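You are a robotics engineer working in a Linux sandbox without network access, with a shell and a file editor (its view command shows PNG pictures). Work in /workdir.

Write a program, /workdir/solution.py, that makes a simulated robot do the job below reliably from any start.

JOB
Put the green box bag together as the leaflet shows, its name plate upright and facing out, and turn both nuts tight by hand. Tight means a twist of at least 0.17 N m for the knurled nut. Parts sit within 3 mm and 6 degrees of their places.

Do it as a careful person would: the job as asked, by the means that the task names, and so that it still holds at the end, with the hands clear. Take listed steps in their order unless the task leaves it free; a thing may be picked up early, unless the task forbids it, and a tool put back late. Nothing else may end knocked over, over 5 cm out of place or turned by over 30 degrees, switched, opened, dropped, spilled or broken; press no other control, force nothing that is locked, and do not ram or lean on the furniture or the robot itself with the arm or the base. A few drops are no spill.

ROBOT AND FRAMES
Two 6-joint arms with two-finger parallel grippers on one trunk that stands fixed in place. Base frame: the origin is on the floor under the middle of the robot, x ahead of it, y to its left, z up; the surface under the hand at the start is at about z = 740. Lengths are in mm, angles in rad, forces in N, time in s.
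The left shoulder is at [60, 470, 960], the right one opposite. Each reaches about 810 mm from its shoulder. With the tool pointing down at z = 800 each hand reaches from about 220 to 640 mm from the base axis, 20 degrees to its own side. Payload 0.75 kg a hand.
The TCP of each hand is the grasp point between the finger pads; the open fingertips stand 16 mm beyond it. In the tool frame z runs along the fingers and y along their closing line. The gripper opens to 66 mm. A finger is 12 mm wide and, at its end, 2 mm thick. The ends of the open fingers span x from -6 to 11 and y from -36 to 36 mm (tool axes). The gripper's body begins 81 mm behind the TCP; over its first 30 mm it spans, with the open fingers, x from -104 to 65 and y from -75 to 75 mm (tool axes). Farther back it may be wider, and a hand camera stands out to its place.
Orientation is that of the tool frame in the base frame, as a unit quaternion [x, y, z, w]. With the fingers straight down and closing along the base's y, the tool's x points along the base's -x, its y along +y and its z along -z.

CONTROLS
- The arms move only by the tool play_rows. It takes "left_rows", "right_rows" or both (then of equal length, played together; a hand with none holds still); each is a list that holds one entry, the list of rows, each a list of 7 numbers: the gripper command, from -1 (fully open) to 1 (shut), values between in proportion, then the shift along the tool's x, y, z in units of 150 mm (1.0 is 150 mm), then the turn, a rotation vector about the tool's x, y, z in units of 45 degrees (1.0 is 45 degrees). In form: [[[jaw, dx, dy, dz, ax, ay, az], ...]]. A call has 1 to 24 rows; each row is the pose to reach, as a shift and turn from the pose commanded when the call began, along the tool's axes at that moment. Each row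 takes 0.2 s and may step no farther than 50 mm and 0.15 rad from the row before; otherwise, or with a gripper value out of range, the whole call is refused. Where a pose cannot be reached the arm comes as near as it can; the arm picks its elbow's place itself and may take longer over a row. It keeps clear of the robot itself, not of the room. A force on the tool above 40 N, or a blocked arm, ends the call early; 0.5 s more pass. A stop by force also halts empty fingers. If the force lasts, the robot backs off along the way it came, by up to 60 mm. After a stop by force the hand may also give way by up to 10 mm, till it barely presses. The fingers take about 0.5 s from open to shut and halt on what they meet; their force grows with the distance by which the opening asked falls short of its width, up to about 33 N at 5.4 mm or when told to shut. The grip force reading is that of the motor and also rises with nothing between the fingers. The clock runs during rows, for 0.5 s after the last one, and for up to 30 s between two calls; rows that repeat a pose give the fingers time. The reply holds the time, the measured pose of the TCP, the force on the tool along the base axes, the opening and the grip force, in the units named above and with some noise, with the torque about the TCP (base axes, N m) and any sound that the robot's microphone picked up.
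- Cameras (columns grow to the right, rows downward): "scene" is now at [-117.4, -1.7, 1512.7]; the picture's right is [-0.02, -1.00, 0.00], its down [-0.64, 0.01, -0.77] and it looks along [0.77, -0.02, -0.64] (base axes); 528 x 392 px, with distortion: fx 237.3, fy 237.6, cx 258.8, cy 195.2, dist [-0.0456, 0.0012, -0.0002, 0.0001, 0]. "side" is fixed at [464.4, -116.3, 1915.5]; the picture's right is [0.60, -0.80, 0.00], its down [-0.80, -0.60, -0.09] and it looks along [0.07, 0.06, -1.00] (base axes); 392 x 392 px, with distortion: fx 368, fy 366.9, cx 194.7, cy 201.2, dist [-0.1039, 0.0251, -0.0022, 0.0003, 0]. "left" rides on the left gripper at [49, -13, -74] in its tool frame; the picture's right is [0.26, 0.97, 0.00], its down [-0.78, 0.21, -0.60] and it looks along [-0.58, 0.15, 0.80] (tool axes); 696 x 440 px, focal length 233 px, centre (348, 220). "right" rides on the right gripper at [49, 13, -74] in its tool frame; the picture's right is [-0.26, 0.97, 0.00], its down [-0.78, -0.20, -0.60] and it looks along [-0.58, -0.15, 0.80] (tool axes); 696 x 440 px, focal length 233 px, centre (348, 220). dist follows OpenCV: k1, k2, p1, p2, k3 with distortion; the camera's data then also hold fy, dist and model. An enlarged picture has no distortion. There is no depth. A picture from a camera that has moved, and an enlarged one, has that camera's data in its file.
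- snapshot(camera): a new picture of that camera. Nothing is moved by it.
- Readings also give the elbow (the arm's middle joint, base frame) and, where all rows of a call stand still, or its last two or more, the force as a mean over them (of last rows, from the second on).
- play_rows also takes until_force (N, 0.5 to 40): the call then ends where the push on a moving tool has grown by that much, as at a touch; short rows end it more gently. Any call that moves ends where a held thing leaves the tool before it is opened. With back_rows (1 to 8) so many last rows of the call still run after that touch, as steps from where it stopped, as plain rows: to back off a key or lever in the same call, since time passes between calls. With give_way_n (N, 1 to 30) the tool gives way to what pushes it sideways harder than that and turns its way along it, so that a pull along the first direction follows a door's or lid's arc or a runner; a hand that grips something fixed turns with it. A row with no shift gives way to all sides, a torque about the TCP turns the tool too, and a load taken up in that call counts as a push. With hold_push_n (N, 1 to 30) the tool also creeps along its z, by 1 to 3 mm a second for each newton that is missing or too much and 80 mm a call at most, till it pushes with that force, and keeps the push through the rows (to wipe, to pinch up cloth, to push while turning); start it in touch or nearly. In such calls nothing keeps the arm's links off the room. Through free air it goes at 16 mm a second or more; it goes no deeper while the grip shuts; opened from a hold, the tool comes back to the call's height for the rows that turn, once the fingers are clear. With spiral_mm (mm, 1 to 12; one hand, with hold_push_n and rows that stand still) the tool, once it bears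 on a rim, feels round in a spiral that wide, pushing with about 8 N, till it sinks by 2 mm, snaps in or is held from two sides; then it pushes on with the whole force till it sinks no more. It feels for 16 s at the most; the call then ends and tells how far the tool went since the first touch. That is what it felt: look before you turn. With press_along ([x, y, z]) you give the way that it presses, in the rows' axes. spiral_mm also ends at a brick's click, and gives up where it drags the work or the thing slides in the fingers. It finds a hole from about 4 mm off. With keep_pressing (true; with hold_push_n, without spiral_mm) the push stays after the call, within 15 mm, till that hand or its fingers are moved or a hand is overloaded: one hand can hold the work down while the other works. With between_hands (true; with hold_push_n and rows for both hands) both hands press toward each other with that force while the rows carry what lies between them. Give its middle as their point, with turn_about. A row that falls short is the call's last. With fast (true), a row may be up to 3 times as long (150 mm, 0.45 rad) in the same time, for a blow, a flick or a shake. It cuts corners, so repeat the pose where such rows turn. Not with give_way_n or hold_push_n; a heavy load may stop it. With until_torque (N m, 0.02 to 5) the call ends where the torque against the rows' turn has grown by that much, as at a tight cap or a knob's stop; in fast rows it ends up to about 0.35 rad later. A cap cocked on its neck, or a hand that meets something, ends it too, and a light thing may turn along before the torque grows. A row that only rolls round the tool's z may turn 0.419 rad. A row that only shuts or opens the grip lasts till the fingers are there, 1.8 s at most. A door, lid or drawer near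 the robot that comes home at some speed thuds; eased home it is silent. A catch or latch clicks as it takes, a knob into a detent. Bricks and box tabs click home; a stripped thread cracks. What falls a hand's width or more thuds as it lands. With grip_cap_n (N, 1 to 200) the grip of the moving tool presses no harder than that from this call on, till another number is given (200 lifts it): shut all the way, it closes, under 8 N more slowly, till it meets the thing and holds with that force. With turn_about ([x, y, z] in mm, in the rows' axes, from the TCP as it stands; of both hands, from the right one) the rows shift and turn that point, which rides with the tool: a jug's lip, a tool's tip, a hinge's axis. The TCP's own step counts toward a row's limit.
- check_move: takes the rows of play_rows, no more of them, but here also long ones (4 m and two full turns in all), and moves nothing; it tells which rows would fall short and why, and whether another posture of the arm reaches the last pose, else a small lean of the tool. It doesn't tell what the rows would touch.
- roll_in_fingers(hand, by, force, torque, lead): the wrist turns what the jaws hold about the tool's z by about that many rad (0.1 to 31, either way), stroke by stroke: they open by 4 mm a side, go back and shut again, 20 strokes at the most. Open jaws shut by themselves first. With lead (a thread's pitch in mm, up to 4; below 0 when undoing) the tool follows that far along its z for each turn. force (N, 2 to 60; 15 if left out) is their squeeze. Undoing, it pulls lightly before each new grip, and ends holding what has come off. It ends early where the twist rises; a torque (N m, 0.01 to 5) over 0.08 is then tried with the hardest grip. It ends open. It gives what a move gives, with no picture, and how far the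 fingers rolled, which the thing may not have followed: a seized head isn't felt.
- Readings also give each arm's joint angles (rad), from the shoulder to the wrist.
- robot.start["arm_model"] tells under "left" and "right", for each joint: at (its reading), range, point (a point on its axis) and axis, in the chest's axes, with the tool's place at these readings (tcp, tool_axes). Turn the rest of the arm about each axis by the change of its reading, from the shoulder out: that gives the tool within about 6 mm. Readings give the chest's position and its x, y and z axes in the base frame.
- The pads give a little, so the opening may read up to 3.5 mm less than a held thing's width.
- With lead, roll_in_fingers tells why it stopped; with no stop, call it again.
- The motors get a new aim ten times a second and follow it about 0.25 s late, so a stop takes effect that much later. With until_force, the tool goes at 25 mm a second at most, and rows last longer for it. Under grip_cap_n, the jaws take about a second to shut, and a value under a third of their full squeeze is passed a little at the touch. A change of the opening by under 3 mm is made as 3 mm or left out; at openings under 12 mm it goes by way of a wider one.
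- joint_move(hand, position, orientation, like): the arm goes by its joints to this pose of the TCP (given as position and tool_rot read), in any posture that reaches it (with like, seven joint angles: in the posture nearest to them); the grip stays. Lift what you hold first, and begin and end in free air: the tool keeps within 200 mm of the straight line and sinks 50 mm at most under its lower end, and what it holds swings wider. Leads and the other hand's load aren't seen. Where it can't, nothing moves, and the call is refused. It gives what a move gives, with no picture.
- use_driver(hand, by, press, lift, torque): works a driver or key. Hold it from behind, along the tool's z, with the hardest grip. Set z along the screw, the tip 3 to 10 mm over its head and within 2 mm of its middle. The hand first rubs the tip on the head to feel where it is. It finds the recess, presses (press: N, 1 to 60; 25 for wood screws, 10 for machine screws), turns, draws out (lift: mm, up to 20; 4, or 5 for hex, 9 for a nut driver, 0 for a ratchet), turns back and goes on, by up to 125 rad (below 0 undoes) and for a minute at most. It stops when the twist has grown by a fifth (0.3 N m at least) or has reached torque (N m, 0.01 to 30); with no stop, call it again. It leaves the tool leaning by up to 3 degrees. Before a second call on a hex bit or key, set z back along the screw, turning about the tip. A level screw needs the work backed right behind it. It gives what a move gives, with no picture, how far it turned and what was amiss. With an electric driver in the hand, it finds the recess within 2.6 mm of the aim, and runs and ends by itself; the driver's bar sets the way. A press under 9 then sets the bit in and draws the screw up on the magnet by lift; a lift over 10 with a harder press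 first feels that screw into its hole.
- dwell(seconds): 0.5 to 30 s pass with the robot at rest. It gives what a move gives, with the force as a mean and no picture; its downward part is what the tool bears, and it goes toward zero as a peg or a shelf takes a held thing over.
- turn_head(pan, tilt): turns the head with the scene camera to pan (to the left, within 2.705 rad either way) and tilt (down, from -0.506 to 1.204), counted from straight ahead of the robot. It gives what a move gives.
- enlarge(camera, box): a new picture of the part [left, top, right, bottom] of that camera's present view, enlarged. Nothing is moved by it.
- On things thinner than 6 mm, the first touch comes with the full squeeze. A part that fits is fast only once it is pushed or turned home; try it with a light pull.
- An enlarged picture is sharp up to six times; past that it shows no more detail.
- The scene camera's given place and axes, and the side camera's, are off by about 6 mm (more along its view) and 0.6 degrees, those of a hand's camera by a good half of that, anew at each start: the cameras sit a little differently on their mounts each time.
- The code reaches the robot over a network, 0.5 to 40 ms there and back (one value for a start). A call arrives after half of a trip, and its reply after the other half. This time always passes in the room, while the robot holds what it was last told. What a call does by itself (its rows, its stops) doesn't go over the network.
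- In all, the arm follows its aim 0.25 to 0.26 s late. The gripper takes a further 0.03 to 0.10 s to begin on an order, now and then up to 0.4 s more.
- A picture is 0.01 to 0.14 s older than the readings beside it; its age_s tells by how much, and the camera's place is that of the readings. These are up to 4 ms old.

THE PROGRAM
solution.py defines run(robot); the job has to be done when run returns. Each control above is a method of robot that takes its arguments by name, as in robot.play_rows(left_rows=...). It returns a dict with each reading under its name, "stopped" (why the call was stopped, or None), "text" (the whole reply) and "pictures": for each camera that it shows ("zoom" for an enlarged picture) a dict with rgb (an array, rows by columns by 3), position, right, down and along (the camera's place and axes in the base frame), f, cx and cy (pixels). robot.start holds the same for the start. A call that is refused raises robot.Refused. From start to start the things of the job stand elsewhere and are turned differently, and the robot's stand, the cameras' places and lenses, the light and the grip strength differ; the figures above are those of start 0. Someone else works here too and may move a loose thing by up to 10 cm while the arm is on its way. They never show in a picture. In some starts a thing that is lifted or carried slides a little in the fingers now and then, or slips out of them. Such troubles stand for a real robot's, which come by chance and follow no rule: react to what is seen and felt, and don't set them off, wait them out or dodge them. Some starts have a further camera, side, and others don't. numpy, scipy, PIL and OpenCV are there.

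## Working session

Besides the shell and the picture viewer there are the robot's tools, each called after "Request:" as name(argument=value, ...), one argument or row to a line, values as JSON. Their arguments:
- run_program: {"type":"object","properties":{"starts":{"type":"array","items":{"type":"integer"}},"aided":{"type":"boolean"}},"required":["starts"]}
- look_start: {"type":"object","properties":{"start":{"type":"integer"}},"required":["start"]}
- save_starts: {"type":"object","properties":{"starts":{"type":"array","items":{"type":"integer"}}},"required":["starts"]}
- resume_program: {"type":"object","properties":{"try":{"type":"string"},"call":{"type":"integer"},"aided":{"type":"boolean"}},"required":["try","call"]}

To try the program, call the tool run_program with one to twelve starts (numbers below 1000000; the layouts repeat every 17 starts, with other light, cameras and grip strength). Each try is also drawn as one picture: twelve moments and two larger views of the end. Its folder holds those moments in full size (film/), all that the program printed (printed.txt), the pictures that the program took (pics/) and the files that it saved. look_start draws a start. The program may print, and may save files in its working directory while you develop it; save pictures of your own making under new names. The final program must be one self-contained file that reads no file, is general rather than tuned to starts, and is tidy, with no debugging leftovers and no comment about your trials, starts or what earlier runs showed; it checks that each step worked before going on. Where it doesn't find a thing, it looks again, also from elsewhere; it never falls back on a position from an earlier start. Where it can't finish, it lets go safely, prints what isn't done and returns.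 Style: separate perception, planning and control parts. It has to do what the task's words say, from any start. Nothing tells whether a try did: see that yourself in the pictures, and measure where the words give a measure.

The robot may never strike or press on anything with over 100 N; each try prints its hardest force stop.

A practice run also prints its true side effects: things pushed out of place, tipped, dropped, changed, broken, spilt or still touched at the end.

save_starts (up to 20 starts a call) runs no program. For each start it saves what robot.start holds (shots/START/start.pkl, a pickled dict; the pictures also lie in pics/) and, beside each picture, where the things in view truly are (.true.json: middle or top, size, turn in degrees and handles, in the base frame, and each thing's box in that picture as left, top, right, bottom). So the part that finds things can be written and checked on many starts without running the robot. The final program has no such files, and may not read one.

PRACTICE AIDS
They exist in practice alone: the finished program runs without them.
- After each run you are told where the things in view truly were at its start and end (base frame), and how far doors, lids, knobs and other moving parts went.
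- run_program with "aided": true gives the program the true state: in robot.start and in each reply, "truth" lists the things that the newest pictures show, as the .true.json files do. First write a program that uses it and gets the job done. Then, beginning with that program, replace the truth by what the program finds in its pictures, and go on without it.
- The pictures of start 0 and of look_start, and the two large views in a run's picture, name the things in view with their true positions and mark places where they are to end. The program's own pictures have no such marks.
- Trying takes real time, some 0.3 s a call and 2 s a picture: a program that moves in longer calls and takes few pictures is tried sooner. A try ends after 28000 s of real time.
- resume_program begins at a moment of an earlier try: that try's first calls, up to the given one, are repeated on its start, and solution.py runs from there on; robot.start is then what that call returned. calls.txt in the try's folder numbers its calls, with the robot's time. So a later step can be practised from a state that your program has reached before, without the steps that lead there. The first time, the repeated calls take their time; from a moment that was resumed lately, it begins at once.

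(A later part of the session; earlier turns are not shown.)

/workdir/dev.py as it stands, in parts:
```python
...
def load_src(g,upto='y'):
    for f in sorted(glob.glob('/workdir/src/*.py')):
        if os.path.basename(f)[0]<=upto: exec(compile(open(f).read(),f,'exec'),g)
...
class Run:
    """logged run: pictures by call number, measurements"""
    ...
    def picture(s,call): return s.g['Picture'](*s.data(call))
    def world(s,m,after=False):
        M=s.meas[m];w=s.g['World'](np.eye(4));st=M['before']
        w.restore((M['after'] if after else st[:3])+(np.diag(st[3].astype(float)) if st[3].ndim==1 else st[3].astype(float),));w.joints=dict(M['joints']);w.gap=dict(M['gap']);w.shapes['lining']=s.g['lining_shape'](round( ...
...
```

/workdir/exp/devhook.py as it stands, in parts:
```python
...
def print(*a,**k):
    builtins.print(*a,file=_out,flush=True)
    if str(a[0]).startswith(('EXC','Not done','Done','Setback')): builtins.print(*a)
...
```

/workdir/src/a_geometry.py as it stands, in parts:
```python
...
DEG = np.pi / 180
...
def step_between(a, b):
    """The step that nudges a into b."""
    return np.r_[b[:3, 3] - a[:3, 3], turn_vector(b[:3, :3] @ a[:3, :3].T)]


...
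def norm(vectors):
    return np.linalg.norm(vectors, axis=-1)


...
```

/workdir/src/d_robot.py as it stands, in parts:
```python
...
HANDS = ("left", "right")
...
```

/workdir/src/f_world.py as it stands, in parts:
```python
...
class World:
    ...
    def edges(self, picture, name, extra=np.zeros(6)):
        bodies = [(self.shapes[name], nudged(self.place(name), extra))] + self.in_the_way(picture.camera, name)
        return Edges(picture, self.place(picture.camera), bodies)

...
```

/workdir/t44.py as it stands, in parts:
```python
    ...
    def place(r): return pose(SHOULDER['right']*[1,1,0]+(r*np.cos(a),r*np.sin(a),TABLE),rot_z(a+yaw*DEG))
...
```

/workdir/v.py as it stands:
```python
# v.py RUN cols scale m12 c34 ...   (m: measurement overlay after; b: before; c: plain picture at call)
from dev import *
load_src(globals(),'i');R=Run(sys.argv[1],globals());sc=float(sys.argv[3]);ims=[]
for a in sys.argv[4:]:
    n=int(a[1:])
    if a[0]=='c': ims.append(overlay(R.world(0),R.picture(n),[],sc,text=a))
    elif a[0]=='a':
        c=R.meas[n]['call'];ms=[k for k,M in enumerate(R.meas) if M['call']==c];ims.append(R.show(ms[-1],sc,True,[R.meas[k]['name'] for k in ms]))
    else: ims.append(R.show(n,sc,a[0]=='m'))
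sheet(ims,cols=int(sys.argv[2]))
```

Request:
run_program(
  starts=[500,501,502,503,504,505,506,507,508,509,510,402],
)

```text
start 500: the program ran to its end; ended at 1614 s after 879 calls; force stops 0; side effects: none; picture: runs/056_start500/film.png
truly, at the start (base frame, mm): bag lining middle [291.0, 301.0, 788.0], turned 169.0 degrees; divider middle [571.0, 272.0, 791.0], turned -99.0 degrees; divider middle [560.0, 205.0, 791.0], turned -99.0 degrees; mirror panel middle [549.0, 134.0, 790.0], turned -99.0 degrees; name plate middle [539.0, 67.0, 762.0], turned -99.0 degrees; bag rim middle [373.0, -364.0, 757.0], turned -88.0 degrees; bag handle middle [684.0, -414.0, 776.0], turned 132.0 degrees; leather washer middle [646.0, -161.0, 744.0], turned 144.0 degrees; leather washer middle [544.0, -190.0, 744.0], turned -69.0 degrees; knurled nut middle [331.0, -49.0, 751.0], turned 102.0 degrees; knurled nut middle [445.0, 186.0, 751.0], turned 162.0 degrees; box bag middle [466.0, -100.0, 807.0], turned -90.0 degrees; panel holder middle [555.0, 171.0, 752.0], turned -99.0 degrees; rim rest middle [373.0, -364.0, 747.0], turned -88.0 degrees
truly, at the end (base frame, mm): bag lining middle [260.0, 8.0, 797.0], turned 88.0 degrees; divider middle [262.0, 42.0, 798.0], turned -2.0 degrees; divider middle [260.0, -26.0, 798.0], turned -2.0 degrees; mirror panel middle [261.0, 9.0, 797.0], turned 88.0 degrees; name plate middle [223.0, 9.0, 825.0], turned -92.0 degrees; bag rim middle [261.0, 9.0, 847.0], turned -92.0 degrees; bag handle middle [260.0, 8.0, 887.0], turned -92.0 degrees; leather washer middle [264.0, 103.0, 860.0], turned 171.0 degrees; leather washer middle [257.0, -87.0, 860.0], turned 49.0 degrees; knurled nut middle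 [265.0, 103.0, 876.0], turned -27.0 degrees; knurled nut middle [257.0, -87.0, 876.0], turned 130.0 degrees; rim rest middle [373.0, -364.0, 747.0], turned -88.0 degrees
Done: the bag is put together, and both nuts are tight

start 501: the program ran to its end; ended at 1742 s after 972 calls; force stops 0; side effects: none; picture: runs/056_start501/film.png
truly, at the start (base frame, mm): bag lining middle [666.0, 189.0, 788.0], turned 89.0 degrees; divider middle [475.0, 242.0, 791.0], turned -90.0 degrees; divider middle [475.0, 174.0, 791.0], turned -90.0 degrees; mirror panel middle [475.0, 102.0, 790.0], turned -90.0 degrees; name plate middle [475.0, 34.0, 762.0], turned -90.0 degrees; bag rim middle [468.0, -419.0, 757.0], turned -64.0 degrees; bag handle middle [610.0, -420.0, 776.0], turned 89.0 degrees; leather washer middle [379.0, -188.0, 744.0], turned -98.0 degrees; leather washer middle [231.0, -283.0, 744.0], turned -81.0 degrees; knurled nut middle [421.0, 9.0, 751.0], turned 5.0 degrees; knurled nut middle [353.0, 19.0, 751.0], turned -105.0 degrees; box bag middle [466.0, -150.0, 807.0], turned -90.0 degrees; panel holder middle [475.0, 140.0, 752.0], turned -90.0 degrees; rim rest middle [468.0, -419.0, 747.0], turned -64.0 degrees
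truly, at the end (base frame, mm): bag lining middle [259.0, -7.0, 797.0], turned 92.0 degrees; divider middle [259.0, 27.0, 798.0], turned 2.0 degrees; divider middle [260.0, -41.0, 798.0], turned 2.0 degrees; mirror panel middle [259.0, -7.0, 797.0], turned -89.0 degrees; name plate middle [221.0, -9.0, 825.0], turned -88.0 degrees; bag rim middle [259.0, -7.0, 847.0], turned -88.0 degrees; bag handle middle [259.0, -7.0, 886.0], turned 92.0 degrees; leather washer middle [261.0, -102.0, 860.0], turned -173.0 degrees; knurled nut middle [262.0, -102.0, 876.0], turned -86.0 degrees; knurled nut middle [257.0, 88.0, 876.0], turned -70.0 degrees
Setback: the left hand doesn't see the lining
Done: the bag is put together, and both nuts are tight

start 502: the program ran to its end; ended at 1494 s after 842 calls; force stops 0; side effects: none; picture: runs/056_start502/film.png
truly, at the start (base frame, mm): bag lining middle [583.0, 89.0, 788.0], turned 88.0 degrees; divider middle [485.0, 336.0, 791.0], turned -86.0 degrees; divider middle [490.0, 268.0, 791.0], turned -86.0 degrees; mirror panel middle [495.0, 196.0, 790.0], turned -86.0 degrees; name plate middle [500.0, 128.0, 762.0], turned -86.0 degrees; bag rim middle [410.0, -346.0, 757.0], turned -98.0 degrees; bag handle middle [644.0, -423.0, 776.0], turned -163.0 degrees; leather washer middle [633.0, -89.0, 744.0], turned -86.0 degrees; leather washer middle [390.0, -173.0, 744.0], turned 104.0 degrees; knurled nut middle [333.0, 175.0, 751.0], turned 145.0 degrees; knurled nut middle [419.0, 167.0, 751.0], turned 116.0 degrees; box bag middle [466.0, -100.0, 807.0], turned -90.0 degrees; peg board middle [450.0, 985.0, 747.0], turned -90.0 degrees; rim rest middle [410.0, -346.0, 747.0], turned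 -98.0 degrees
truly, at the end (base frame, mm): bag lining middle [254.0, 9.0, 797.0], turned 90.0 degrees; divider middle [254.0, 43.0, 798.0], turned 0.0 degrees; divider middle [253.0, -25.0, 798.0], turned 0.0 degrees; mirror panel middle [253.0, 10.0, 797.0], turned -91.0 degrees; name plate middle [216.0, 8.0, 825.0], turned -90.0 degrees; bag rim middle [254.0, 9.0, 847.0], turned -90.0 degrees; bag handle middle [254.0, 8.0, 887.0], turned -90.0 degrees; leather washer middle [255.0, 103.0, 860.0], turned -79.0 degrees; leather washer middle [253.0, -87.0, 860.0], turned -34.0 degrees; knurled nut middle [254.0, -86.0, 876.0], turned -95.0 degrees; knurled nut middle [255.0, 104.0, 876.0], turned 155.0 degrees
Done: the bag is put together, and both nuts are tight

start 503: the program ran to its end; ended at 1668 s after 912 calls; force stops 0; side effects: none; picture: runs/056_start503/film.png
truly, at the start (base frame, mm): bag lining middle [644.0, 156.0, 788.0], turned -78.0 degrees; divider middle [536.0, 371.0, 791.0], turned -104.0 degrees; divider middle [519.0, 306.0, 791.0], turned -104.0 degrees; mirror panel middle [501.0, 236.0, 790.0], turned -104.0 degrees; name plate middle [484.0, 170.0, 762.0], turned -104.0 degrees; bag rim middle [518.0, -327.0, 757.0], turned -98.0 degrees; bag handle middle [679.0, -149.0, 776.0], turned -104.0 degrees; leather washer middle [319.0, -112.0, 744.0], turned -81.0 degrees; leather washer middle [390.0, -217.0, 744.0], turned 101.0 degrees; knurled nut middle [397.0, 160.0, 751.0], turned -116.0 degrees; knurled nut middle [281.0, 201.0, 751.0], turned 102.0 degrees; box bag middle [516.0, -50.0, 807.0], turned -90.0 degrees; rim rest middle [518.0, -327.0, 747.0], turned -98.0 degrees; panel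 holder middle [511.0, 273.0, 752.0], turned -104.0 degrees
truly, at the end (base frame, mm): bag lining middle [257.0, -6.0, 797.0], turned -93.0 degrees; divider middle [259.0, 29.0, 798.0], turned -3.0 degrees; divider middle [255.0, -40.0, 798.0], turned -3.0 degrees; mirror panel middle [257.0, -6.0, 797.0], turned -93.0 degrees; name plate middle [220.0, -4.0, 825.0], turned -93.0 degrees; bag rim middle [258.0, -5.0, 847.0], turned 87.0 degrees; bag handle middle [257.0, -6.0, 887.0], turned -93.0 degrees; leather washer middle [253.0, -100.0, 860.0], turned 94.0 degrees; leather washer middle [262.0, 89.0, 860.0], turned -105.0 degrees; knurled nut middle [254.0, -100.0, 876.0], turned -143.0 degrees; knurled nut middle [262.0, 89.0, 876.0], turned -20.0 degrees
Setback: the left hand doesn't see the nut 2
Done: the bag is put together, and both nuts are tight

start 504: the program ran to its end; ended at 1900 s after 1092 calls; force stops 0; side effects: none; picture: runs/056_start504/film.png
truly, at the start (base frame, mm): bag lining middle [684.0, 226.0, 788.0], turned -148.0 degrees; divider middle [513.0, 377.0, 791.0], turned -82.0 degrees; divider middle [522.0, 309.0, 791.0], turned -82.0 degrees; mirror panel middle [531.0, 238.0, 790.0], turned -82.0 degrees; name plate middle [540.0, 170.0, 762.0], turned -82.0 degrees; bag rim middle [540.0, -338.0, 757.0], turned -96.0 degrees; bag handle middle [710.0, -345.0, 776.0], turned -108.0 degrees; leather washer middle [655.0, -116.0, 744.0], turned 101.0 degrees; leather washer middle [288.0, -291.0, 744.0], turned -151.0 degrees; knurled nut middle [332.0, 84.0, 751.0], turned 61.0 degrees; knurled nut middle [324.0, 281.0, 751.0], turned 122.0 degrees; box bag middle [516.0, -50.0, 807.0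], turned -90.0 degrees; panel holder middle [527.0, 276.0, 752.0], turned -82.0 degrees
truly, at the end (base frame, mm): bag lining middle [261.0, 15.0, 796.0], turned 87.0 degrees; divider middle [264.0, 49.0, 798.0], turned -3.0 degrees; divider middle [260.0, -19.0, 798.0], turned -3.0 degrees; mirror panel middle [262.0, 15.0, 797.0], turned -93.0 degrees; name plate middle [224.0, 17.0, 825.0], turned -93.0 degrees; bag rim middle [262.0, 17.0, 847.0], turned 87.0 degrees; bag handle middle [261.0, 16.0, 886.0], turned 87.0 degrees; leather washer middle [267.0, 111.0, 860.0], turned 111.0 degrees; leather washer middle [257.0, -78.0, 860.0], turned 82.0 degrees; knurled nut middle [257.0, -79.0, 875.0], turned 98.0 degrees; knurled nut middle [267.0, 111.0, 875.0], turned 110.0 degrees
Setback: the right arm was stopped: stopped in row 5 (right hand): the held thing left the tool; the commanded pose is now the measured one
Setback: the right hand doesn't see the washer 2
Setback: the nut 2 isn't where it was
Done: the bag is put together, and both nuts are tight

start 505: the program ran to its end; ended at 1905 s after 1016 calls; force stops 0; side effects: none; picture: runs/056_start505/film.png
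truly, at the start (base frame, mm): bag lining middle [593.0, 220.0, 788.0], turned 95.0 degrees; divider middle [442.0, 419.0, 791.0], turned -75.0 degrees; divider middle [459.0, 353.0, 791.0], turned -75.0 degrees; mirror panel middle [478.0, 283.0, 790.0], turned -75.0 degrees; name plate middle [495.0, 218.0, 762.0], turned -75.0 degrees; bag rim middle [459.0, -258.0, 757.0], turned -72.0 degrees; bag handle middle [641.0, -137.0, 776.0], turned -86.0 degrees; leather washer middle [294.0, -25.0, 744.0], turned -69.0 degrees; leather washer middle [621.0, 94.0, 744.0], turned -77.0 degrees; knurled nut middle [376.0, 138.0, 751.0], turned -100.0 degrees; knurled nut middle [374.0, 199.0, 751.0], turned -119.0 degrees; box bag middle [466.0, 50.0, 807.0], turned -90.0 degrees; rim rest middle [459.0, -258.0, 747.0], turned -72.0 degrees; panel holder middle [468.0, 320.0, 752.0], turned -75.0 degrees
truly, at the end (base frame, mm): bag lining middle [263.0, 1.0, 797.0], turned -94.0 degrees; divider middle [266.0, 35.0, 798.0], turned -4.0 degrees; divider middle [261.0, -33.0, 798.0], turned -4.0 degrees; mirror panel middle [264.0, 1.0, 797.0], turned -94.0 degrees; name plate middle [225.0, 3.0, 825.0], turned -94.0 degrees; bag rim middle [263.0, 1.0, 847.0], turned -94.0 degrees; bag handle middle [263.0, 1.0, 886.0], turned 86.0 degrees; leather washer middle [269.0, 96.0, 860.0], turned 137.0 degrees; leather washer middle [257.0, -94.0, 860.0], turned -123.0 degrees; knurled nut middle [257.0, -94.0, 876.0], turned 72.0 degrees; knurled nut middle [269.0, 96.0, 876.0], turned -52.0 degrees
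Setback: the right arm was stopped: stopped in row 7 (right hand): the held thing left the tool; the commanded pose is now the measured one
Setback: the right hand doesn't see the washer 2
Setback: the right arm was stopped: stopped in row 20 (right hand): the held thing left the tool; the commanded pose is now the measured one
Done: the bag is put together, and both nuts are tight

start 506: the program ran to its end; ended at 1696 s after 939 calls; force stops 0; side effects: none; picture: runs/056_start506/film.png
truly, at the start (base frame, mm): bag lining middle [309.0, 310.0, 788.0], turned -3.0 degrees; divider middle [575.0, 312.0, 791.0], turned -70.0 degrees; divider middle [599.0, 248.0, 791.0], turned -70.0 degrees; mirror panel middle [624.0, 181.0, 790.0], turned -70.0 degrees; name plate middle [648.0, 117.0, 762.0], turned -70.0 degrees; bag rim middle [552.0, -357.0, 757.0], turned -87.0 degrees; bag handle middle [651.0, -321.0, 776.0], turned -87.0 degrees; leather washer middle [444.0, -82.0, 744.0], turned -18.0 degrees; leather washer middle [434.0, -185.0, 744.0], turned -55.0 degrees; knurled nut middle [453.0, 103.0, 751.0], turned -84.0 degrees; knurled nut middle [233.0, 137.0, 751.0], turned 117.0 degrees; panel holder middle [611.0, 216.0, 752.0], turned -70.0 degrees; box bag middle [516.0, -50.0, 807.0], turned -90.0 degrees
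truly, at the end (base frame, mm): bag lining middle [246.0, 8.0, 797.0], turned -94.0 degrees; divider middle [248.0, 42.0, 798.0], turned -4.0 degrees; divider middle [244.0, -26.0, 798.0], turned -4.0 degrees; mirror panel middle [246.0, 8.0, 797.0], turned 87.0 degrees; name plate middle [208.0, 10.0, 826.0], turned -94.0 degrees; bag rim middle [246.0, 9.0, 847.0], turned -94.0 degrees; bag handle middle [246.0, 8.0, 886.0], turned 86.0 degrees; leather washer middle [252.0, 103.0, 860.0], turned -53.0 degrees; leather washer middle [239.0, -87.0, 860.0], turned 121.0 degrees; knurled nut middle [252.0, 103.0, 876.0], turned -99.0 degrees; knurled nut middle [240.0, -87.0, 876.0], turned -82.0 degrees
Done: the bag is put together, and both nuts are tight

start 507: the program ran to its end; ended at 2115 s after 1095 calls; force stops 0; side effects: none; picture: runs/056_start507/film.png
truly, at the start (base frame, mm): bag lining middle [671.0, 135.0, 788.0], turned -54.0 degrees; divider middle [620.0, 475.0, 791.0], turned -101.0 degrees; divider middle [607.0, 408.0, 791.0], turned -101.0 degrees; mirror panel middle [593.0, 337.0, 790.0], turned -101.0 degrees; name plate middle [580.0, 271.0, 762.0], turned -101.0 degrees; bag rim middle [665.0, -121.0, 757.0], turned -71.0 degrees; bag handle middle [493.0, -237.0, 776.0], turned 59.0 degrees; leather washer middle [427.0, -32.0, 744.0], turned 15.0 degrees; leather washer middle [327.0, -136.0, 744.0], turned -129.0 degrees; knurled nut middle [365.0, 130.0, 751.0], turned 74.0 degrees; knurled nut middle [434.0, 414.0, 751.0], turned -30.0 degrees; box bag middle [516.0, 50.0, 807.0], turned -90.0 degrees; rim rest middle [665.0, -121.0, 747.0], turned -71.0 degrees
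truly, at the end (base frame, mm): bag lining middle [271.0, 11.0, 797.0], turned -93.0 degrees; divider middle [273.0, 46.0, 798.0], turned -3.0 degrees; divider middle [268.0, -22.0, 798.0], turned -3.0 degrees; mirror panel middle [271.0, 12.0, 797.0], turned -94.0 degrees; name plate middle [233.0, 13.0, 826.0], turned -93.0 degrees; bag rim middle [271.0, 12.0, 847.0], turned 87.0 degrees; bag handle middle [271.0, 12.0, 886.0], turned 87.0 degrees; leather washer middle [267.0, -83.0, 860.0], turned 108.0 degrees; leather washer middle [276.0, 107.0, 860.0], turned -130.0 degrees; knurled nut middle [266.0, -83.0, 876.0], turned -84.0 degrees; knurled nut middle [276.0, 107.0, 876.0], turned -46.0 degrees
Setback: the left arm was stopped: stopped in row 20 (left hand): the held thing left the tool; the commanded pose is now the measured one
Setback: the washer 2 isn't held the way that was planned
Setback: the right hand doesn't see the washer 2
Setback: the right arm was stopped: stopped in row 6 (right hand): the held thing left the tool; the commanded pose is now the measured one
Done: the bag is put together, and both nuts are tight

start 508: the program ran to its end; ended at 526 s after 246 calls; force stops 30, the hardest at 56 N; side effects: bag holder tipped; bag lining is still touched; picture: runs/056_start508/film.png
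truly, at the start (base frame, mm): bag lining middle [662.0, 196.0, 788.0], turned -114.0 degrees; divider middle [522.0, 273.0, 791.0], turned -89.0 degrees; divider middle [523.0, 205.0, 791.0], turned -89.0 degrees; mirror panel middle [524.0, 133.0, 790.0], turned -89.0 degrees; name plate middle [525.0, 65.0, 762.0], turned -89.0 degrees; bag rim middle [527.0, -430.0, 757.0], turned -101.0 degrees; bag handle middle [719.0, -292.0, 776.0], turned 95.0 degrees; leather washer middle [415.0, -333.0, 744.0], turned 83.0 degrees; leather washer middle [622.0, -272.0, 744.0], turned 6.0 degrees; knurled nut middle [384.0, 9.0, 751.0], turned -146.0 degrees; knurled nut middle [447.0, 30.0, 751.0], turned 64.0 degrees; box bag middle [516.0, -150.0, 807.0], turned -90.0 degrees; peg board middle [500.0, 935.0, 747.0], turned -90.0 degrees; rim rest middle [527.0, -430.0, 747.0], turned -101.0 degrees; panel holder middle [523.0, 171.0, 752.0], turned -89.0 degrees
truly, at the end (base frame, mm): bag lining middle [320.0, 277.0, 793.0], turned -6.0 degrees; divider middle [404.0, 327.0, 745.0], turned -99.0 degrees; divider middle [438.0, 206.0, 753.0], turned -89.0 degrees; mirror panel middle [436.0, 133.0, 751.0], turned -90.0 degrees; name plate middle [460.0, 66.0, 742.0], turned -90.0 degrees; bag rim middle [527.0, -430.0, 757.0], turned -101.0 degrees; bag handle middle [719.0, -292.0, 776.0], turned 95.0 degrees; leather washer middle [415.0, -333.0, 744.0], turned 83.0 degrees; leather washer middle [622.0, -272.0, 744.0], turned 6.0 degrees; knurled nut middle [384.0, 9.0, 751.0], turned -146.0 degrees; knurled nut middle [447.0, 30.0, 751.0], turned 64.0 degrees; panel holder middle [477.0, 171.0, 760.0], turned -90.0 degrees; box bag middle [248.0, 14.0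, 807.0], turned -90.0 degrees
e force on the tool passed its limit at 42 N (the readings are from after the stop); the commanded pose is now the measured one
Setback: the left arm was stopped: stopped in row 3 (left hand): the force on the tool passed its limit at 48 N (the readings are from after the stop); the commanded pose is now the measured one
Setback: the left arm was stopped: stopped in row 3 (left hand): the force on the tool passed its limit at 42 N (the readings are from after the stop); the commanded pose is now the measured one
Setback: the left arm was stopped: stopped in row 3 (left hand): the force on the tool passed its limit at 56 N (the readings are from after the stop); the commanded pose is now the measured one
Setback: the left arm was stopped: stopped in row 3 (left hand): the force on the tool passed its limit at 42 N (the readings are from after the stop); the commanded pose is now the measured one
Setback: the left arm was stopped: stopped in row 3 (left hand): the force on the tool passed its limit at 45 N (the readings are from after the stop); the commanded pose is now the measured one
Setback: the left arm was stopped: stopped in row 3 (left hand): the force on the tool passed its limit at 51 N (the readings are from after the stop); the commanded pose is now the measured one
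Setback: the left arm was stopped: stopped in row 2 (left hand): the force on the tool passed its limit at 44 N (the readings are from after the stop); the commanded pose is now the measured one
Setback: the left arm was stopped: stopped in row 2 (left hand): the force on the tool passed its limit at 46 N (the readings are from after the stop); the commanded pose is now the measured one
Setback: the left arm was stopped: stopped in row 3 (left hand): the force on the tool passed its limit at 41 N (the readings are from after the stop); the commanded pose is now the measured one
Setback: the left arm was stopped: stopped in row 3 (left hand): the force on the tool passed its limit at 46 N (the readings are from after the stop); the commanded pose is now the measured one
Setback: the left arm was stopped: stopped in row 1 (left hand): the force on the tool passed its limit at 40 N (the readings are from after the stop); the commanded pose is now the measured one
Not done: fit the lining, fit the divider 1, fit the divider 2, fit the mirror, fit the plate, fit the rim, fit the handle, fit the washer 1, fit the washer 2, fit the nut 1, fit the nut 2, tighten the nut 1, tighten the nut 2

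start 509: the program ran to its end; ended at 2053 s after 1121 calls; force stops 0; side effects: none; picture: runs/056_start509/film.png
truly, at the start (base frame, mm): bag lining middle [606.0, 202.0, 788.0], turned 175.0 degrees; divider middle [414.0, 399.0, 791.0], turned -75.0 degrees; divider middle [432.0, 334.0, 791.0], turned -75.0 degrees; mirror panel middle [451.0, 264.0, 790.0], turned -75.0 degrees; name plate middle [469.0, 199.0, 762.0], turned -75.0 degrees; bag rim middle [489.0, -264.0, 757.0], turned -97.0 degrees; bag handle middle [631.0, -225.0, 776.0], turned -76.0 degrees; leather washer middle [583.0, 71.0, 744.0], turned -107.0 degrees; leather washer middle [231.0, -323.0, 744.0], turned 149.0 degrees; knurled nut middle [224.0, 231.0, 751.0], turned -66.0 degrees; knurled nut middle [333.0, 264.0, 751.0], turned -82.0 degrees; box bag middle [466.0, 0.0, 807.0], turned -90.0 degrees; rim rest middle [489.0, -264.0, 747.0], turned -97.0 degrees; panel holder middle [441.0, 301.0, 752.0], turned -75.0 degrees
truly, at the end (base frame, mm): bag lining middle [243.0, 7.0, 797.0], turned 88.0 degrees; divider middle [244.0, 41.0, 798.0], turned -2.0 degrees; divider middle [241.0, -27.0, 798.0], turned -2.0 degrees; mirror panel middle [242.0, 8.0, 797.0], turned -93.0 degrees; name plate middle [205.0, 8.0, 825.0], turned -92.0 degrees; bag rim middle [244.0, 8.0, 847.0], turned 88.0 degrees; bag handle middle [243.0, 7.0, 886.0], turned -92.0 degrees; leather washer middle [247.0, 102.0, 860.0], turned 125.0 degrees; leather washer middle [239.0, -88.0, 860.0], turned 54.0 degrees; knurled nut middle [247.0, 102.0, 876.0], turned 5.0 degrees; knurled nut middle [240.0, -88.0, 876.0], turned 127.0 degrees
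Setback: the right arm was stopped: stopped in row 8 (right hand): the held thing left the tool; the commanded pose is now the measured one
Done: the bag is put together, and both nuts are tight

start 510: the program ran to its end; ended at 1709 s after 999 calls; force stops 0; side effects: none; picture: runs/056_start510/film.png
truly, at the start (base frame, mm): bag lining middle [601.0, 64.0, 788.0], turned 71.0 degrees; divider middle [478.0, 378.0, 791.0], turned -86.0 degrees; divider middle [483.0, 311.0, 791.0], turned -86.0 degrees; mirror panel middle [489.0, 239.0, 790.0], turned -86.0 degrees; name plate middle [494.0, 171.0, 762.0], turned -86.0 degrees; bag rim middle [503.0, -300.0, 757.0], turned -75.0 degrees; bag handle middle [678.0, -349.0, 776.0], turned 79.0 degrees; leather washer middle [564.0, -83.0, 744.0], turned -166.0 degrees; leather washer middle [387.0, -253.0, 744.0], turned 99.0 degrees; knurled nut middle [414.0, 168.0, 751.0], turned 87.0 degrees; knurled nut middle [387.0, 238.0, 751.0], turned 168.0 degrees; panel holder middle [486.0, 277.0, 752.0], turned -86.0 degrees; box bag middle [466.0, -50.0, 807.0], turned -90.0 degrees; rim rest middle [503.0, -300.0, 747.0], turned -75.0 degrees; leaflet middle [796.0, 51.0, 873.0], turned -88.0 degrees
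truly, at the end (base frame, mm): bag lining middle [272.0, 7.0, 797.0], turned -92.0 degrees; divider middle [273.0, 41.0, 798.0], turned -1.0 degrees; divider middle [271.0, -27.0, 798.0], turned -2.0 degrees; mirror panel middle [272.0, 7.0, 797.0], turned -92.0 degrees; name plate middle [234.0, 8.0, 826.0], turned -92.0 degrees; bag rim middle [273.0, 8.0, 847.0], turned -92.0 degrees; bag handle middle [272.0, 7.0, 886.0], turned -92.0 degrees; leather washer middle [275.0, 102.0, 860.0], turned -141.0 degrees; leather washer middle [269.0, -88.0, 860.0], turned -83.0 degrees; knurled nut middle [269.0, -88.0, 876.0], turned -132.0 degrees; knurled nut middle [275.0, 102.0, 876.0], turned 153.0 degrees
Done: the bag is put together, and both nuts are tight

start 402: the program ran to its end; ended at 1612 s after 876 calls; force stops 0; side effects: none; picture: runs/056_start402/film.png
truly, at the start (base frame, mm): bag lining middle [684.0, 226.0, 788.0], turned -148.0 degrees; divider middle [513.0, 377.0, 791.0], turned -82.0 degrees; divider middle [522.0, 309.0, 791.0], turned -82.0 degrees; mirror panel middle [531.0, 238.0, 790.0], turned -82.0 degrees; name plate middle [540.0, 171.0, 762.0], turned -82.0 degrees; bag rim middle [540.0, -338.0, 757.0], turned -96.0 degrees; bag handle middle [710.0, -345.0, 776.0], turned -108.0 degrees; leather washer middle [655.0, -116.0, 744.0], turned 101.0 degrees; leather washer middle [288.0, -291.0, 744.0], turned -151.0 degrees; knurled nut middle [332.0, 84.0, 751.0], turned 61.0 degrees; knurled nut middle [324.0, 281.0, 751.0], turned 122.0 degrees; box bag middle [516.0, -50.0, 807.0], turned -90.0 degrees; panel holder middle [526.0, 276.0, 752.0], turned -82.0 degrees; rim rest middle [540.0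, -338.0, 747.0], turned -96.0 degrees
truly, at the end (base frame, mm): bag lining middle [263.0, 0.0, 797.0], turned 90.0 degrees; divider middle [263.0, 34.0, 798.0], turned 0.0 degrees; divider middle [262.0, -35.0, 798.0], turned 0.0 degrees; mirror panel middle [263.0, 0.0, 797.0], turned -90.0 degrees; name plate middle [225.0, 0.0, 825.0], turned -91.0 degrees; bag rim middle [263.0, 1.0, 847.0], turned 90.0 degrees; bag handle middle [263.0, 0.0, 886.0], turned 89.0 degrees; leather washer middle [264.0, 95.0, 860.0], turned 97.0 degrees; leather washer middle [262.0, -95.0, 860.0], turned -88.0 degrees; knurled nut middle [262.0, -95.0, 876.0], turned 62.0 degrees; knurled nut middle [264.0, 95.0, 876.0], turned 167.0 degrees
Done: the bag is put together, and both nuts are tight
```

View /workdir/runs/056_start508/film.png

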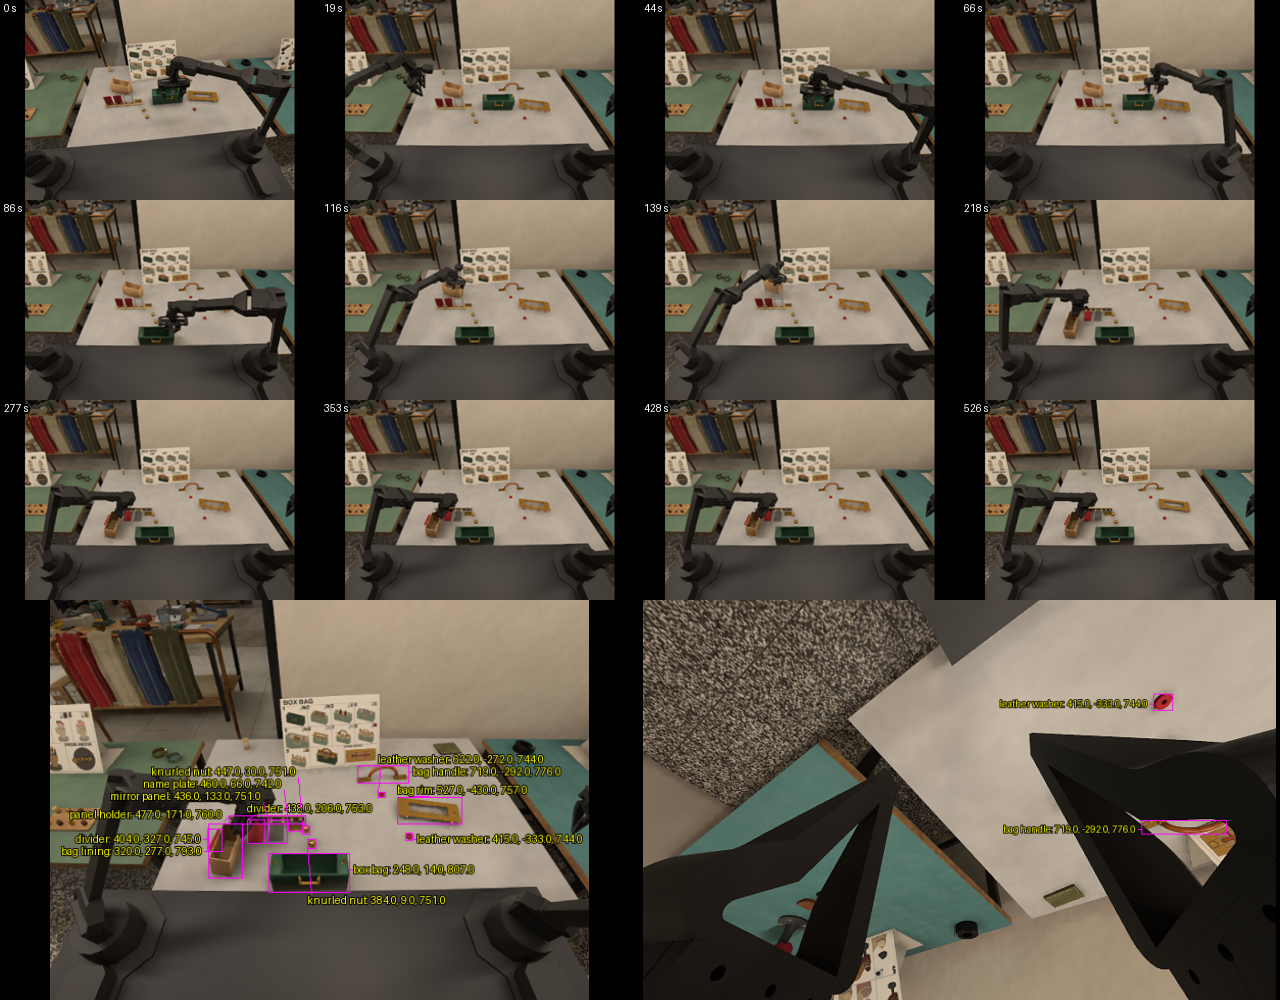

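```bash
cd /workdir; sed -n '/== bring_bag/,$p' runs/056_start508/log.txt | cut -c1-190 | head -60
```

```text
== bring_bag c33-62 6s () t=115 clock 102.6 
   m80 c65 scene f1545 bag 0.83 -0.0 -0.1 0.2 0.0 0.0 0.0
 review_table c62-65 2s ho55 re36 li93 di72 di72 pl37 ri78 ha94 wa100 wa100 nu99 nu98 unknown []
 relay c65-65 1s lining picks 19 left lean 25 pinch [-78.   0.  78.] w3 cost 5.0 goal [400. 210. 740.] tilt 0 yaw 120
   m81 c69 left f418 lining 0.88 2.1 4.3 0.4 -0.1 -0.3 0.3
 settle c70-74 0s True miss [0.29 0.47] sag [-0. 21. 13. -2. -1. -1.]
   m82 c75 left f407 lining 0.86 -0.0 0.3 0.1 -0.0 -0.0 0.0
   m83 c79 left f318 lining 0.64 0.0 0.5 1.6 -1.0 -0.1 0.1
   m84 c79 left f318 lining 0.65 -0.0 0.5 1.8 -1.1 -0.1 0.1
   m85 c79 left f318 lining 0.64 -0.1 0.5 1.8 -1.1 0.0 0.1
   m86 c79 left f318 lining 0.62 0.0 -28.8 6.8 -22.8 0.0 0.1
   m87 c79 left f318 lining 0.65 -0.0 29.4 7.5 20.9 -0.0 0.1
   m88 c79 left f318 lining 0.44 0.0 0.0 0.0 0.0 0.0 0.0
   m89 c79 left f318 lining 0.15 0.0 0.0 0.0 0.0 0.0 0.0
   m90 c79 left f318 lining 0.42 0.0 0.0 0.0 0.0 0.0 0.0
   m91 c79 left f318 lining 0.07 0.0 0.0 0.0 0.0 0.0 0.0
   m92 c79 left f318 lining 0.74 -4.6 13.3 -7.0 8.5 3.1 -4.3
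Setback: the lining isn't held the way that was planned
== _seating c82-82 0s NONE slip 7.2 96.5
 relay c82-82 14s lining picks 1 left lean 25 pinch [-78.   0.  78.] w3 cost 0.1 goal [330. 197. 770.] tilt 90 yaw 180
   m93 c84 left f279 lining 0.37 0.0 0.0 0.0 0.0 0.0 0.0
   m94 c84 left f279 lining 0.43 0.0 0.0 0.0 0.0 0.0 0.0
   m95 c84 left f279 lining 0.56 2.2 -12.8 11.5 0.5 -1.1 2.3
   m96 c84 left f279 lining 0.49 0.0 0.0 0.0 0.0 0.0 0.0
   m97 c84 left f279 lining 0.44 0.0 0.0 0.0 0.0 0.0 0.0
   m98 c84 left f279 lining 0.38 0.0 0.0 0.0 0.0 0.0 0.0
   m99 c84 left f279 lining 0.17 0.0 0.0 0.0 0.0 0.0 0.0
   m100 c84 left f279 lining 0.29 0.0 0.0 0.0 0.0 0.0 0.0
   m101 c84 left f279 lining 0.41 0.0 0.0 0.0 0.0 0.0 0.0
   m102 c84 left f279 lining 0.57 1.1 -4.2 7.9 -1.9 -1.0 2.6
  STOP 85 play_rows stopped in row 3 (left hand): the force on the tool passed its limit at 49 N (the readings are from after the stop); the commanded pose is now the measured one
Setback: the left arm was stopped: stopped in row 3 (left hand): the force on the tool passed its limit at 49 N (the readings are from after the stop); the commanded pose is now the measured
== _seating c88-88 0s NONE slip 0.0 0.0
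 relay c88-88 13s lining picks 1 left lean 25 pinch [-78.   0.  78.] w3 cost 0.1 goal [330. 197. 770.] tilt 90 yaw 180
   m103 c90 left f279 lining 0.25 0.0 0.0 0.0 0.0 0.0 0.0
   m104 c90 left f279 lining 0.64 1.1 2.8 0.1 2.5 -0.6 2.8
   m105 c90 left f279 lining 0.74 1.3 -4.9 0.1 -0.9 -1.1 5.1
  STOP 91 play_rows stopped in row 2 (left hand): the force on the tool passed its limit at 45 N (the readings are from after the stop); the commanded pose is now the measured one
Setback: the left arm was stopped: stopped in row 2 (left hand): the force on the tool passed its limit at 45 N (the readings are from after the stop); the commanded pose is now the measured
== _seating c94-94 0s NONE slip 10.5 5.3
 relay c94-94 13s lining picks 1 left lean 25 pinch [-78.   0.  78.] w3 cost 0.1 goal [330. 197. 770.] tilt 90 yaw 180
  STOP 95 play_rows stopped in row 4 (left hand): the force on the tool passed its limit at 41 N (the readings are from after the stop); the commanded pose is now the measured one
Setback: the left arm was stopped: stopped in row 4 (left hand): the force on the tool passed its limit at 41 N (the readings are from after the stop); the commanded pose is now the measured
== _seating c98-98 0s NONE slip 0.0 0.0
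 relay c98-98 13s lining picks 1 left lean 25 pinch [-78.   0.  78.] w3 cost 0.1 goal [330. 197. 770.] tilt 90 yaw 180
   m106 c100 left f274 lining 0.59 0.0 0.2 0.9 0.0 0.0 0.1
   m107 c100 left f274 lining 0.53 0.0 0.0 0.0 0.0 0.0 0.0
   m108 c100 left f274 lining 0.59 0.8 -2.2 -2.0 -2.5 -0.5 0.2
   m109 c100 left f274 lining 0.72 -0.8 -7.3 -0.1 -3.6 0.4 -0.6
   m110 c100 left f274 lining 0.56 2.6 13.0 9.0 14.8 -1.1 -0.3
   m111 c100 left f274 lining 0.81 -3.1 -12.4 2.3 -8.1 1.6 -1.6
Setback: the lining isn't held the way that was planned
== _seating c103-103 0s NONE slip 3.4 35.8
 relay c103-103 14s lining picks 1 left lean 25 pinch [-78.   0.  78.] w3 cost 1.8 goal [330. 204. 818.] tilt 121 yaw 180
   m112 c105 left f233 lining 0.86 -1.8 16.6 -0.7 9.4 1.1 1.1
  STOP 106 play_rows stopped in row 4 (left hand): the force on the tool passed its limit at 42 N (the readings are from after the stop); the commanded pose is now the measured one
Setback: the left arm was stopped: stopped in row 4 (left hand): the force on the tool passed its limit at 42 N (the readings are from after the stop); the commanded pose is now the measured
== _seating c109-109 0s NONE slip 1.7 9.5
 relay c109-109 13s lining picks 1 left lean 25 pinch [-78.   0.  78.] w3 cost 1.9 goal [331. 205. 823.] tilt 124 yaw 179
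   m113 c111 left f233 lining 0.78 -0.1 4.1 0.5 1.0 -0.1 -0.8
```

```bash
cd /workdir && python3 v.py 056_start508 2 0.9 m83 m92 c84 m82
```

```text
(no output)
```

View /workdir/pics/m.png

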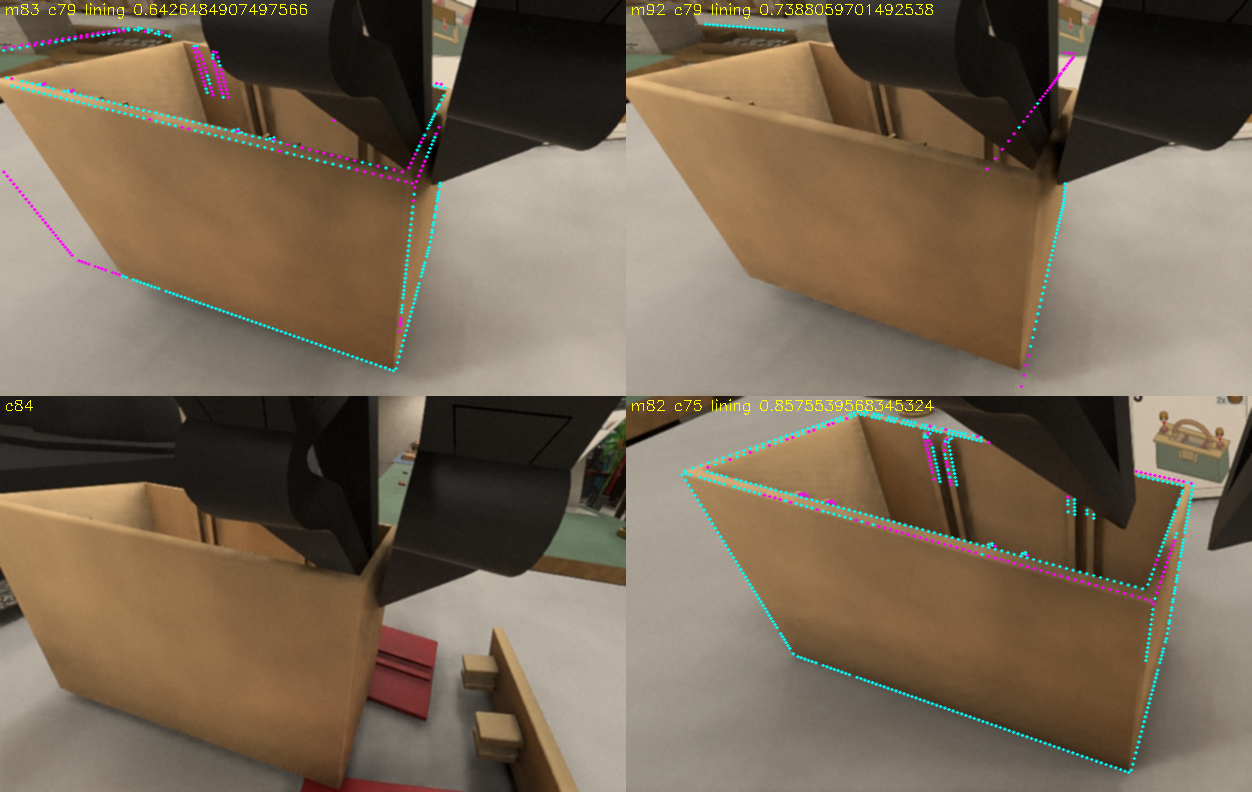

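```bash
cd /workdir && cat > t46.py <<'EOF'
# logged _track calls in which a rival pose won: share and extent of base and winner
from dev import *
from itertools import groupby
load_src(globals(),'i')
for d in sorted(glob.glob('runs/039*')+glob.glob('runs/040*')+glob.glob('runs/052*')+glob.glob('runs/056*')):
    R=Run(d[5:],globals())
    for (c,n),g in groupby(enumerate(R.meas),lambda p:(p[1]['call'],p[1]['name'])):
        g=list(g);par=g[0][1]['before'][2].get(n)
        if len(g)<2 or par=='bag' or n in HANDS or (par not in HANDS and len(g)>3): continue
        s0=g[0][1]['share'];k,M=max(g[1:],key=lambda p:p[1]['share'])
        if M['share']<=max(s0+.08,0.72 if s0>=.55 else .63): continue
        P=R.picture(c);w0=R.world(g[0][0],True);w1=R.world(k,True)
        e0,e1=w0.edges(P,n).extent,w1.edges(P,n).extent;st=step_between(w0.place(n),w1.place(n));ratio=M['share']*e1/(s0*e0+1)
        if ratio<1.15 or norm(st[3:])>20*DEG: print(d[5:],c,n,par,P.camera[:5],f"m{g[0][0]} {s0:.2f}x{e0:.0f} -> m{k} {M['share']:.2f}x{e1:.0f} ratio {ratio:.2f} ext {e1/e0:.2f} moved {norm(st[:3]):.0f} {norm(st[3:])/DEG:.0f}",flush=True)
EOF
python3 t46.py 2>&1 | awk '!/start508/ || n++<3'; grep -h "take .* lining" runs/0{39,40,52,56}*/log.txt | grep "gap [0-9]\.[0-9]" | cut -c1-130 | head -20
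```

```text
039_start29 146 divider 1 holder left  m112 0.65x909 -> m114 0.75x903 ratio 1.14 ext 0.99 moved 1 0
039_start31 254 divider 1 holder left  m124 0.79x633 -> m125 0.87x630 ratio 1.11 ext 1.00 moved 1 1
039_start31 440 plate left left  m233 0.79x405 -> m234 0.97x375 ratio 1.14 ext 0.93 moved 2 7
039_start34 306 plate left left  m233 0.70x402 -> m234 0.80x396 ratio 1.12 ext 0.99 moved 1 1
039_start34 534 bag None right m336 0.69x171 -> m338 0.78x165 ratio 1.09 ext 0.96 moved 6 3
039_start38 243 divider 2 left scene m153 0.62x357 -> m154 0.78x312 ratio 1.09 ext 0.87 moved 4 4
039_start38 244 bag None left  m156 0.78x1686 -> m157 0.87x1686 ratio 1.12 ext 1.00 moved 0 0
039_start45 137 lining left left  m100 0.80x1494 -> m101 0.88x1497 ratio 1.11 ext 1.00 moved 4 1
039_start45 267 mirror left left  m178 0.73x378 -> m180 0.89x309 ratio 1.00 ext 0.82 moved 14 9
040_start106 298 mirror left left  m186 0.61x315 -> m188 0.86x192 ratio 0.85 ext 0.61 moved 11 7
040_start108 138 lining left left  m110 0.78x1551 -> m112 0.88x1548 ratio 1.12 ext 1.00 moved 6 0
040_start108 148 lining left left  m118 0.79x1542 -> m120 0.88x1527 ratio 1.10 ext 0.99 moved 5 1
040_start109 106 lining left left  m96 0.79x1422 -> m97 0.88x1410 ratio 1.11 ext 0.99 moved 4 1
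040_start109 112 lining left left  m102 0.77x1446 -> m103 0.89x1392 ratio 1.12 ext 0.96 moved 2 1
040_start109 201 divider 2 holder left  m150 0.68x744 -> m151 0.79x708 ratio 1.10 ext 0.95 moved 1 1
040_start112 235 mirror left left  m167 0.72x360 -> m169 0.89x210 ratio 0.72 ext 0.58 moved 9 6
040_start112 323 rim right scene m232 0.73x956 -> m233 0.83x957 ratio 1.13 ext 1.00 moved 0 1
040_start113 332 plate left left  m214 0.60x435 -> m221 0.74x504 ratio 1.42 ext 1.16 moved 32 88
040_start113 338 plate left left  m222 0.65x540 -> m225 0.85x441 ratio 1.06 ext 0.82 moved 4 6
040_start114 127 lining left left  m96 0.80x1335 -> m97 0.91x1314 ratio 1.12 ext 0.98 moved 4 1
040_start114 171 divider 1 holder left  m115 0.71x930 -> m116 0.82x921 ratio 1.14 ext 0.99 moved 1 0
040_start114 353 plate left left  m259 0.61x312 -> m266 0.85x288 ratio 1.27 ext 0.92 moved 22 72
052_start400 114 lining left left  m90 0.76x1281 -> m91 0.89x1212 ratio 1.11 ext 0.95 moved 5 2
052_start401 425 handle right right m259 0.75x456 -> m261 0.86x405 ratio 1.01 ext 0.89 moved 1 3
052_start401 429 handle right right m264 0.78x426 -> m266 0.90x384 ratio 1.03 ext 0.90 moved 2 5
052_start403 255 lining left left  m132 0.78x1464 -> m133 0.92x1386 ratio 1.11 ext 0.95 moved 4 1
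052_start403 263 lining left left  m140 0.78x1485 -> m141 0.89x1311 ratio 1.00 ext 0.88 moved 6 3
052_start403 283 lining left left  m159 0.80x1419 -> m160 0.92x1233 ratio 1.00 ext 0.87 moved 6 3
052_start403 289 lining left left  m167 0.78x1419 -> m168 0.93x1371 ratio 1.14 ext 0.97 moved 5 1
052_start403 391 divider 2 left left  m231 0.76x663 -> m232 0.88x651 ratio 1.14 ext 0.98 moved 4 0
052_start404 334 plate left left  m212 0.57x378 -> m219 0.73x573 ratio 1.93 ext 1.52 moved 10 38
052_start404 345 plate left left  m233 0.69x432 -> m235 0.90x354 ratio 1.06 ext 0.82 moved 15 8
052_start404 347 plate left scene m237 0.72x375 -> m239 0.95x228 ratio 0.80 ext 0.61 moved 20 19
052_start405 190 divider 1 holder left  m112 0.71x732 -> m113 0.82x720 ratio 1.13 ext 0.98 moved 0 1
052_start405 461 bag None left  m263 0.71x132 -> m264 0.83x129 ratio 1.14 ext 0.98 moved 1 0
052_start406 115 bag None left  m131 0.77x114 -> m133 1.00x66 ratio 0.74 ext 0.58 moved 4 1
052_start406 578 nut 1 left left  m419 0.74x315 -> m420 0.83x321 ratio 1.14 ext 1.02 moved 1 1
052_start407 103 lining left scene m102 0.80x1044 -> m103 0.96x990 ratio 1.15 ext 0.95 moved 6 4
052_start407 223 mirror left left  m166 0.74x378 -> m168 0.91x339 ratio 1.10 ext 0.90 moved 11 7
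052_start407 270 plate left left  m216 0.80x459 -> m218 0.88x453 ratio 1.09 ext 0.99 moved 3 1
052_start407 504 bag None right m306 0.68x84 -> m307 0.81x81 ratio 1.14 ext 0.96 moved 1 1
052_start409 377 rim right scene m242 0.74x1010 -> m243 0.83x1017 ratio 1.12 ext 1.01 moved 2 2
052_start411 368 plate left scene m246 0.75x141 -> m247 1.00x99 ratio 0.92 ext 0.70 moved 4 8
052_start411 369 plate left left  m249 0.75x333 -> m251 0.84x252 ratio 0.84 ext 0.76 moved 4 7
056_start402 297 plate left left  m187 0.72x528 -> m188 0.87x468 ratio 1.07 ext 0.89 moved 0 1
056_start402 515 bag None right m272 0.78x138 -> m273 0.87x135 ratio 1.07 ext 0.98 moved 0 0
056_start500 109 lining left left  m96 0.77x1434 -> m98 0.86x1431 ratio 1.11 ext 1.00 moved 5 0
056_start504 443 handle right right m288 0.77x384 -> m290 0.88x336 ratio 0.99 ext 0.88 moved 2 5
056_start504 743 nut 2 right right m418 0.77x330 -> m420 0.89x324 ratio 1.14 ext 0.98 moved 1 6
056_start507 188 divider 1 left left  m110 0.77x474 -> m111 0.89x462 ratio 1.12 ext 0.97 moved 5 1
056_start507 234 divider 2 left left  m142 0.75x486 -> m143 0.88x465 ratio 1.12 ext 0.96 moved 5 0
056_start507 637 washer 2 right right m333 0.12x708 -> m335 0.93x447 ratio 4.78 ext 0.63 moved 3 38
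056_start508 79 lining left left  m83 0.64x1892 -> m92 0.74x273 ratio 0.17 ext 0.14 moved 123 98
056_start508 100 lining left left  m106 0.59x276 -> m111 0.81x126 ratio 0.62 ext 0.46 moved 53 36
056_start509 396 handle right right m257 0.79x471 -> m258 0.90x465 ratio 1.12 ext 0.99 moved 2 0
056_start509 591 washer 1 left left  m308 0.80x624 -> m309 0.90x621 ratio 1.12 ext 1.00 moved 1 2
056_start509 661 nut 1 left left  m349 0.76x348 -> m351 0.87x333 ratio 1.10 ext 0.96 moved 2 7
056_start510 109 lining left left  m104 0.75x1425 -> m105 0.85x1356 ratio 1.08 ext 0.95 moved 4 1
 take c68-83 2s lining left lean 30 gap 1.5 off [-0.59 -0.   -0.63  0.   -0.1   0.  ]
 take c65-77 2s lining left lean 25 gap 1.4 off [-0.6   0.12 -0.61 -0.4  -0.09 -0.01]
 take c110-124 2s lining left lean 25 gap 1.5 off [-5.18  1.13 13.39  1.05  0.51  0.07]
 take c93-109 1s lining left lean 20 gap 1.6 off [-1.   -0.32 -0.73  0.01 -0.3   0.15]
 take c92-104 1s lining left lean 20 gap 1.5 off [-2.81  0.19  0.12  0.12 -2.02 -0.17]
 take c94-110 2s lining left lean 20 gap 1.6 off [ 0.2   0.38 -1.15  0.06 -0.71 -0.23]
 take c91-103 0s lining left lean 20 gap 1.6 off [-1.28  0.17 -1.72 -0.22 -1.   -0.04]
 take c64-77 2s lining left lean 30 gap 1.5 off [ 0.21 -0.   -0.48  0.   -0.09 -0.  ]
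 take c66-83 2s lining left lean 25 gap 1.5 off [ 0.81  0.27  0.04 -0.54  0.06 -0.  ]
 take c93-107 1s lining left lean 20 gap 1.7 off [-4.38  0.89 16.61  0.92 -0.21  0.05]
 take c64-77 2s lining left lean 25 gap 1.6 off [ 0.21  0.5  -0.46 -0.74 -0.11 -0.23]
```

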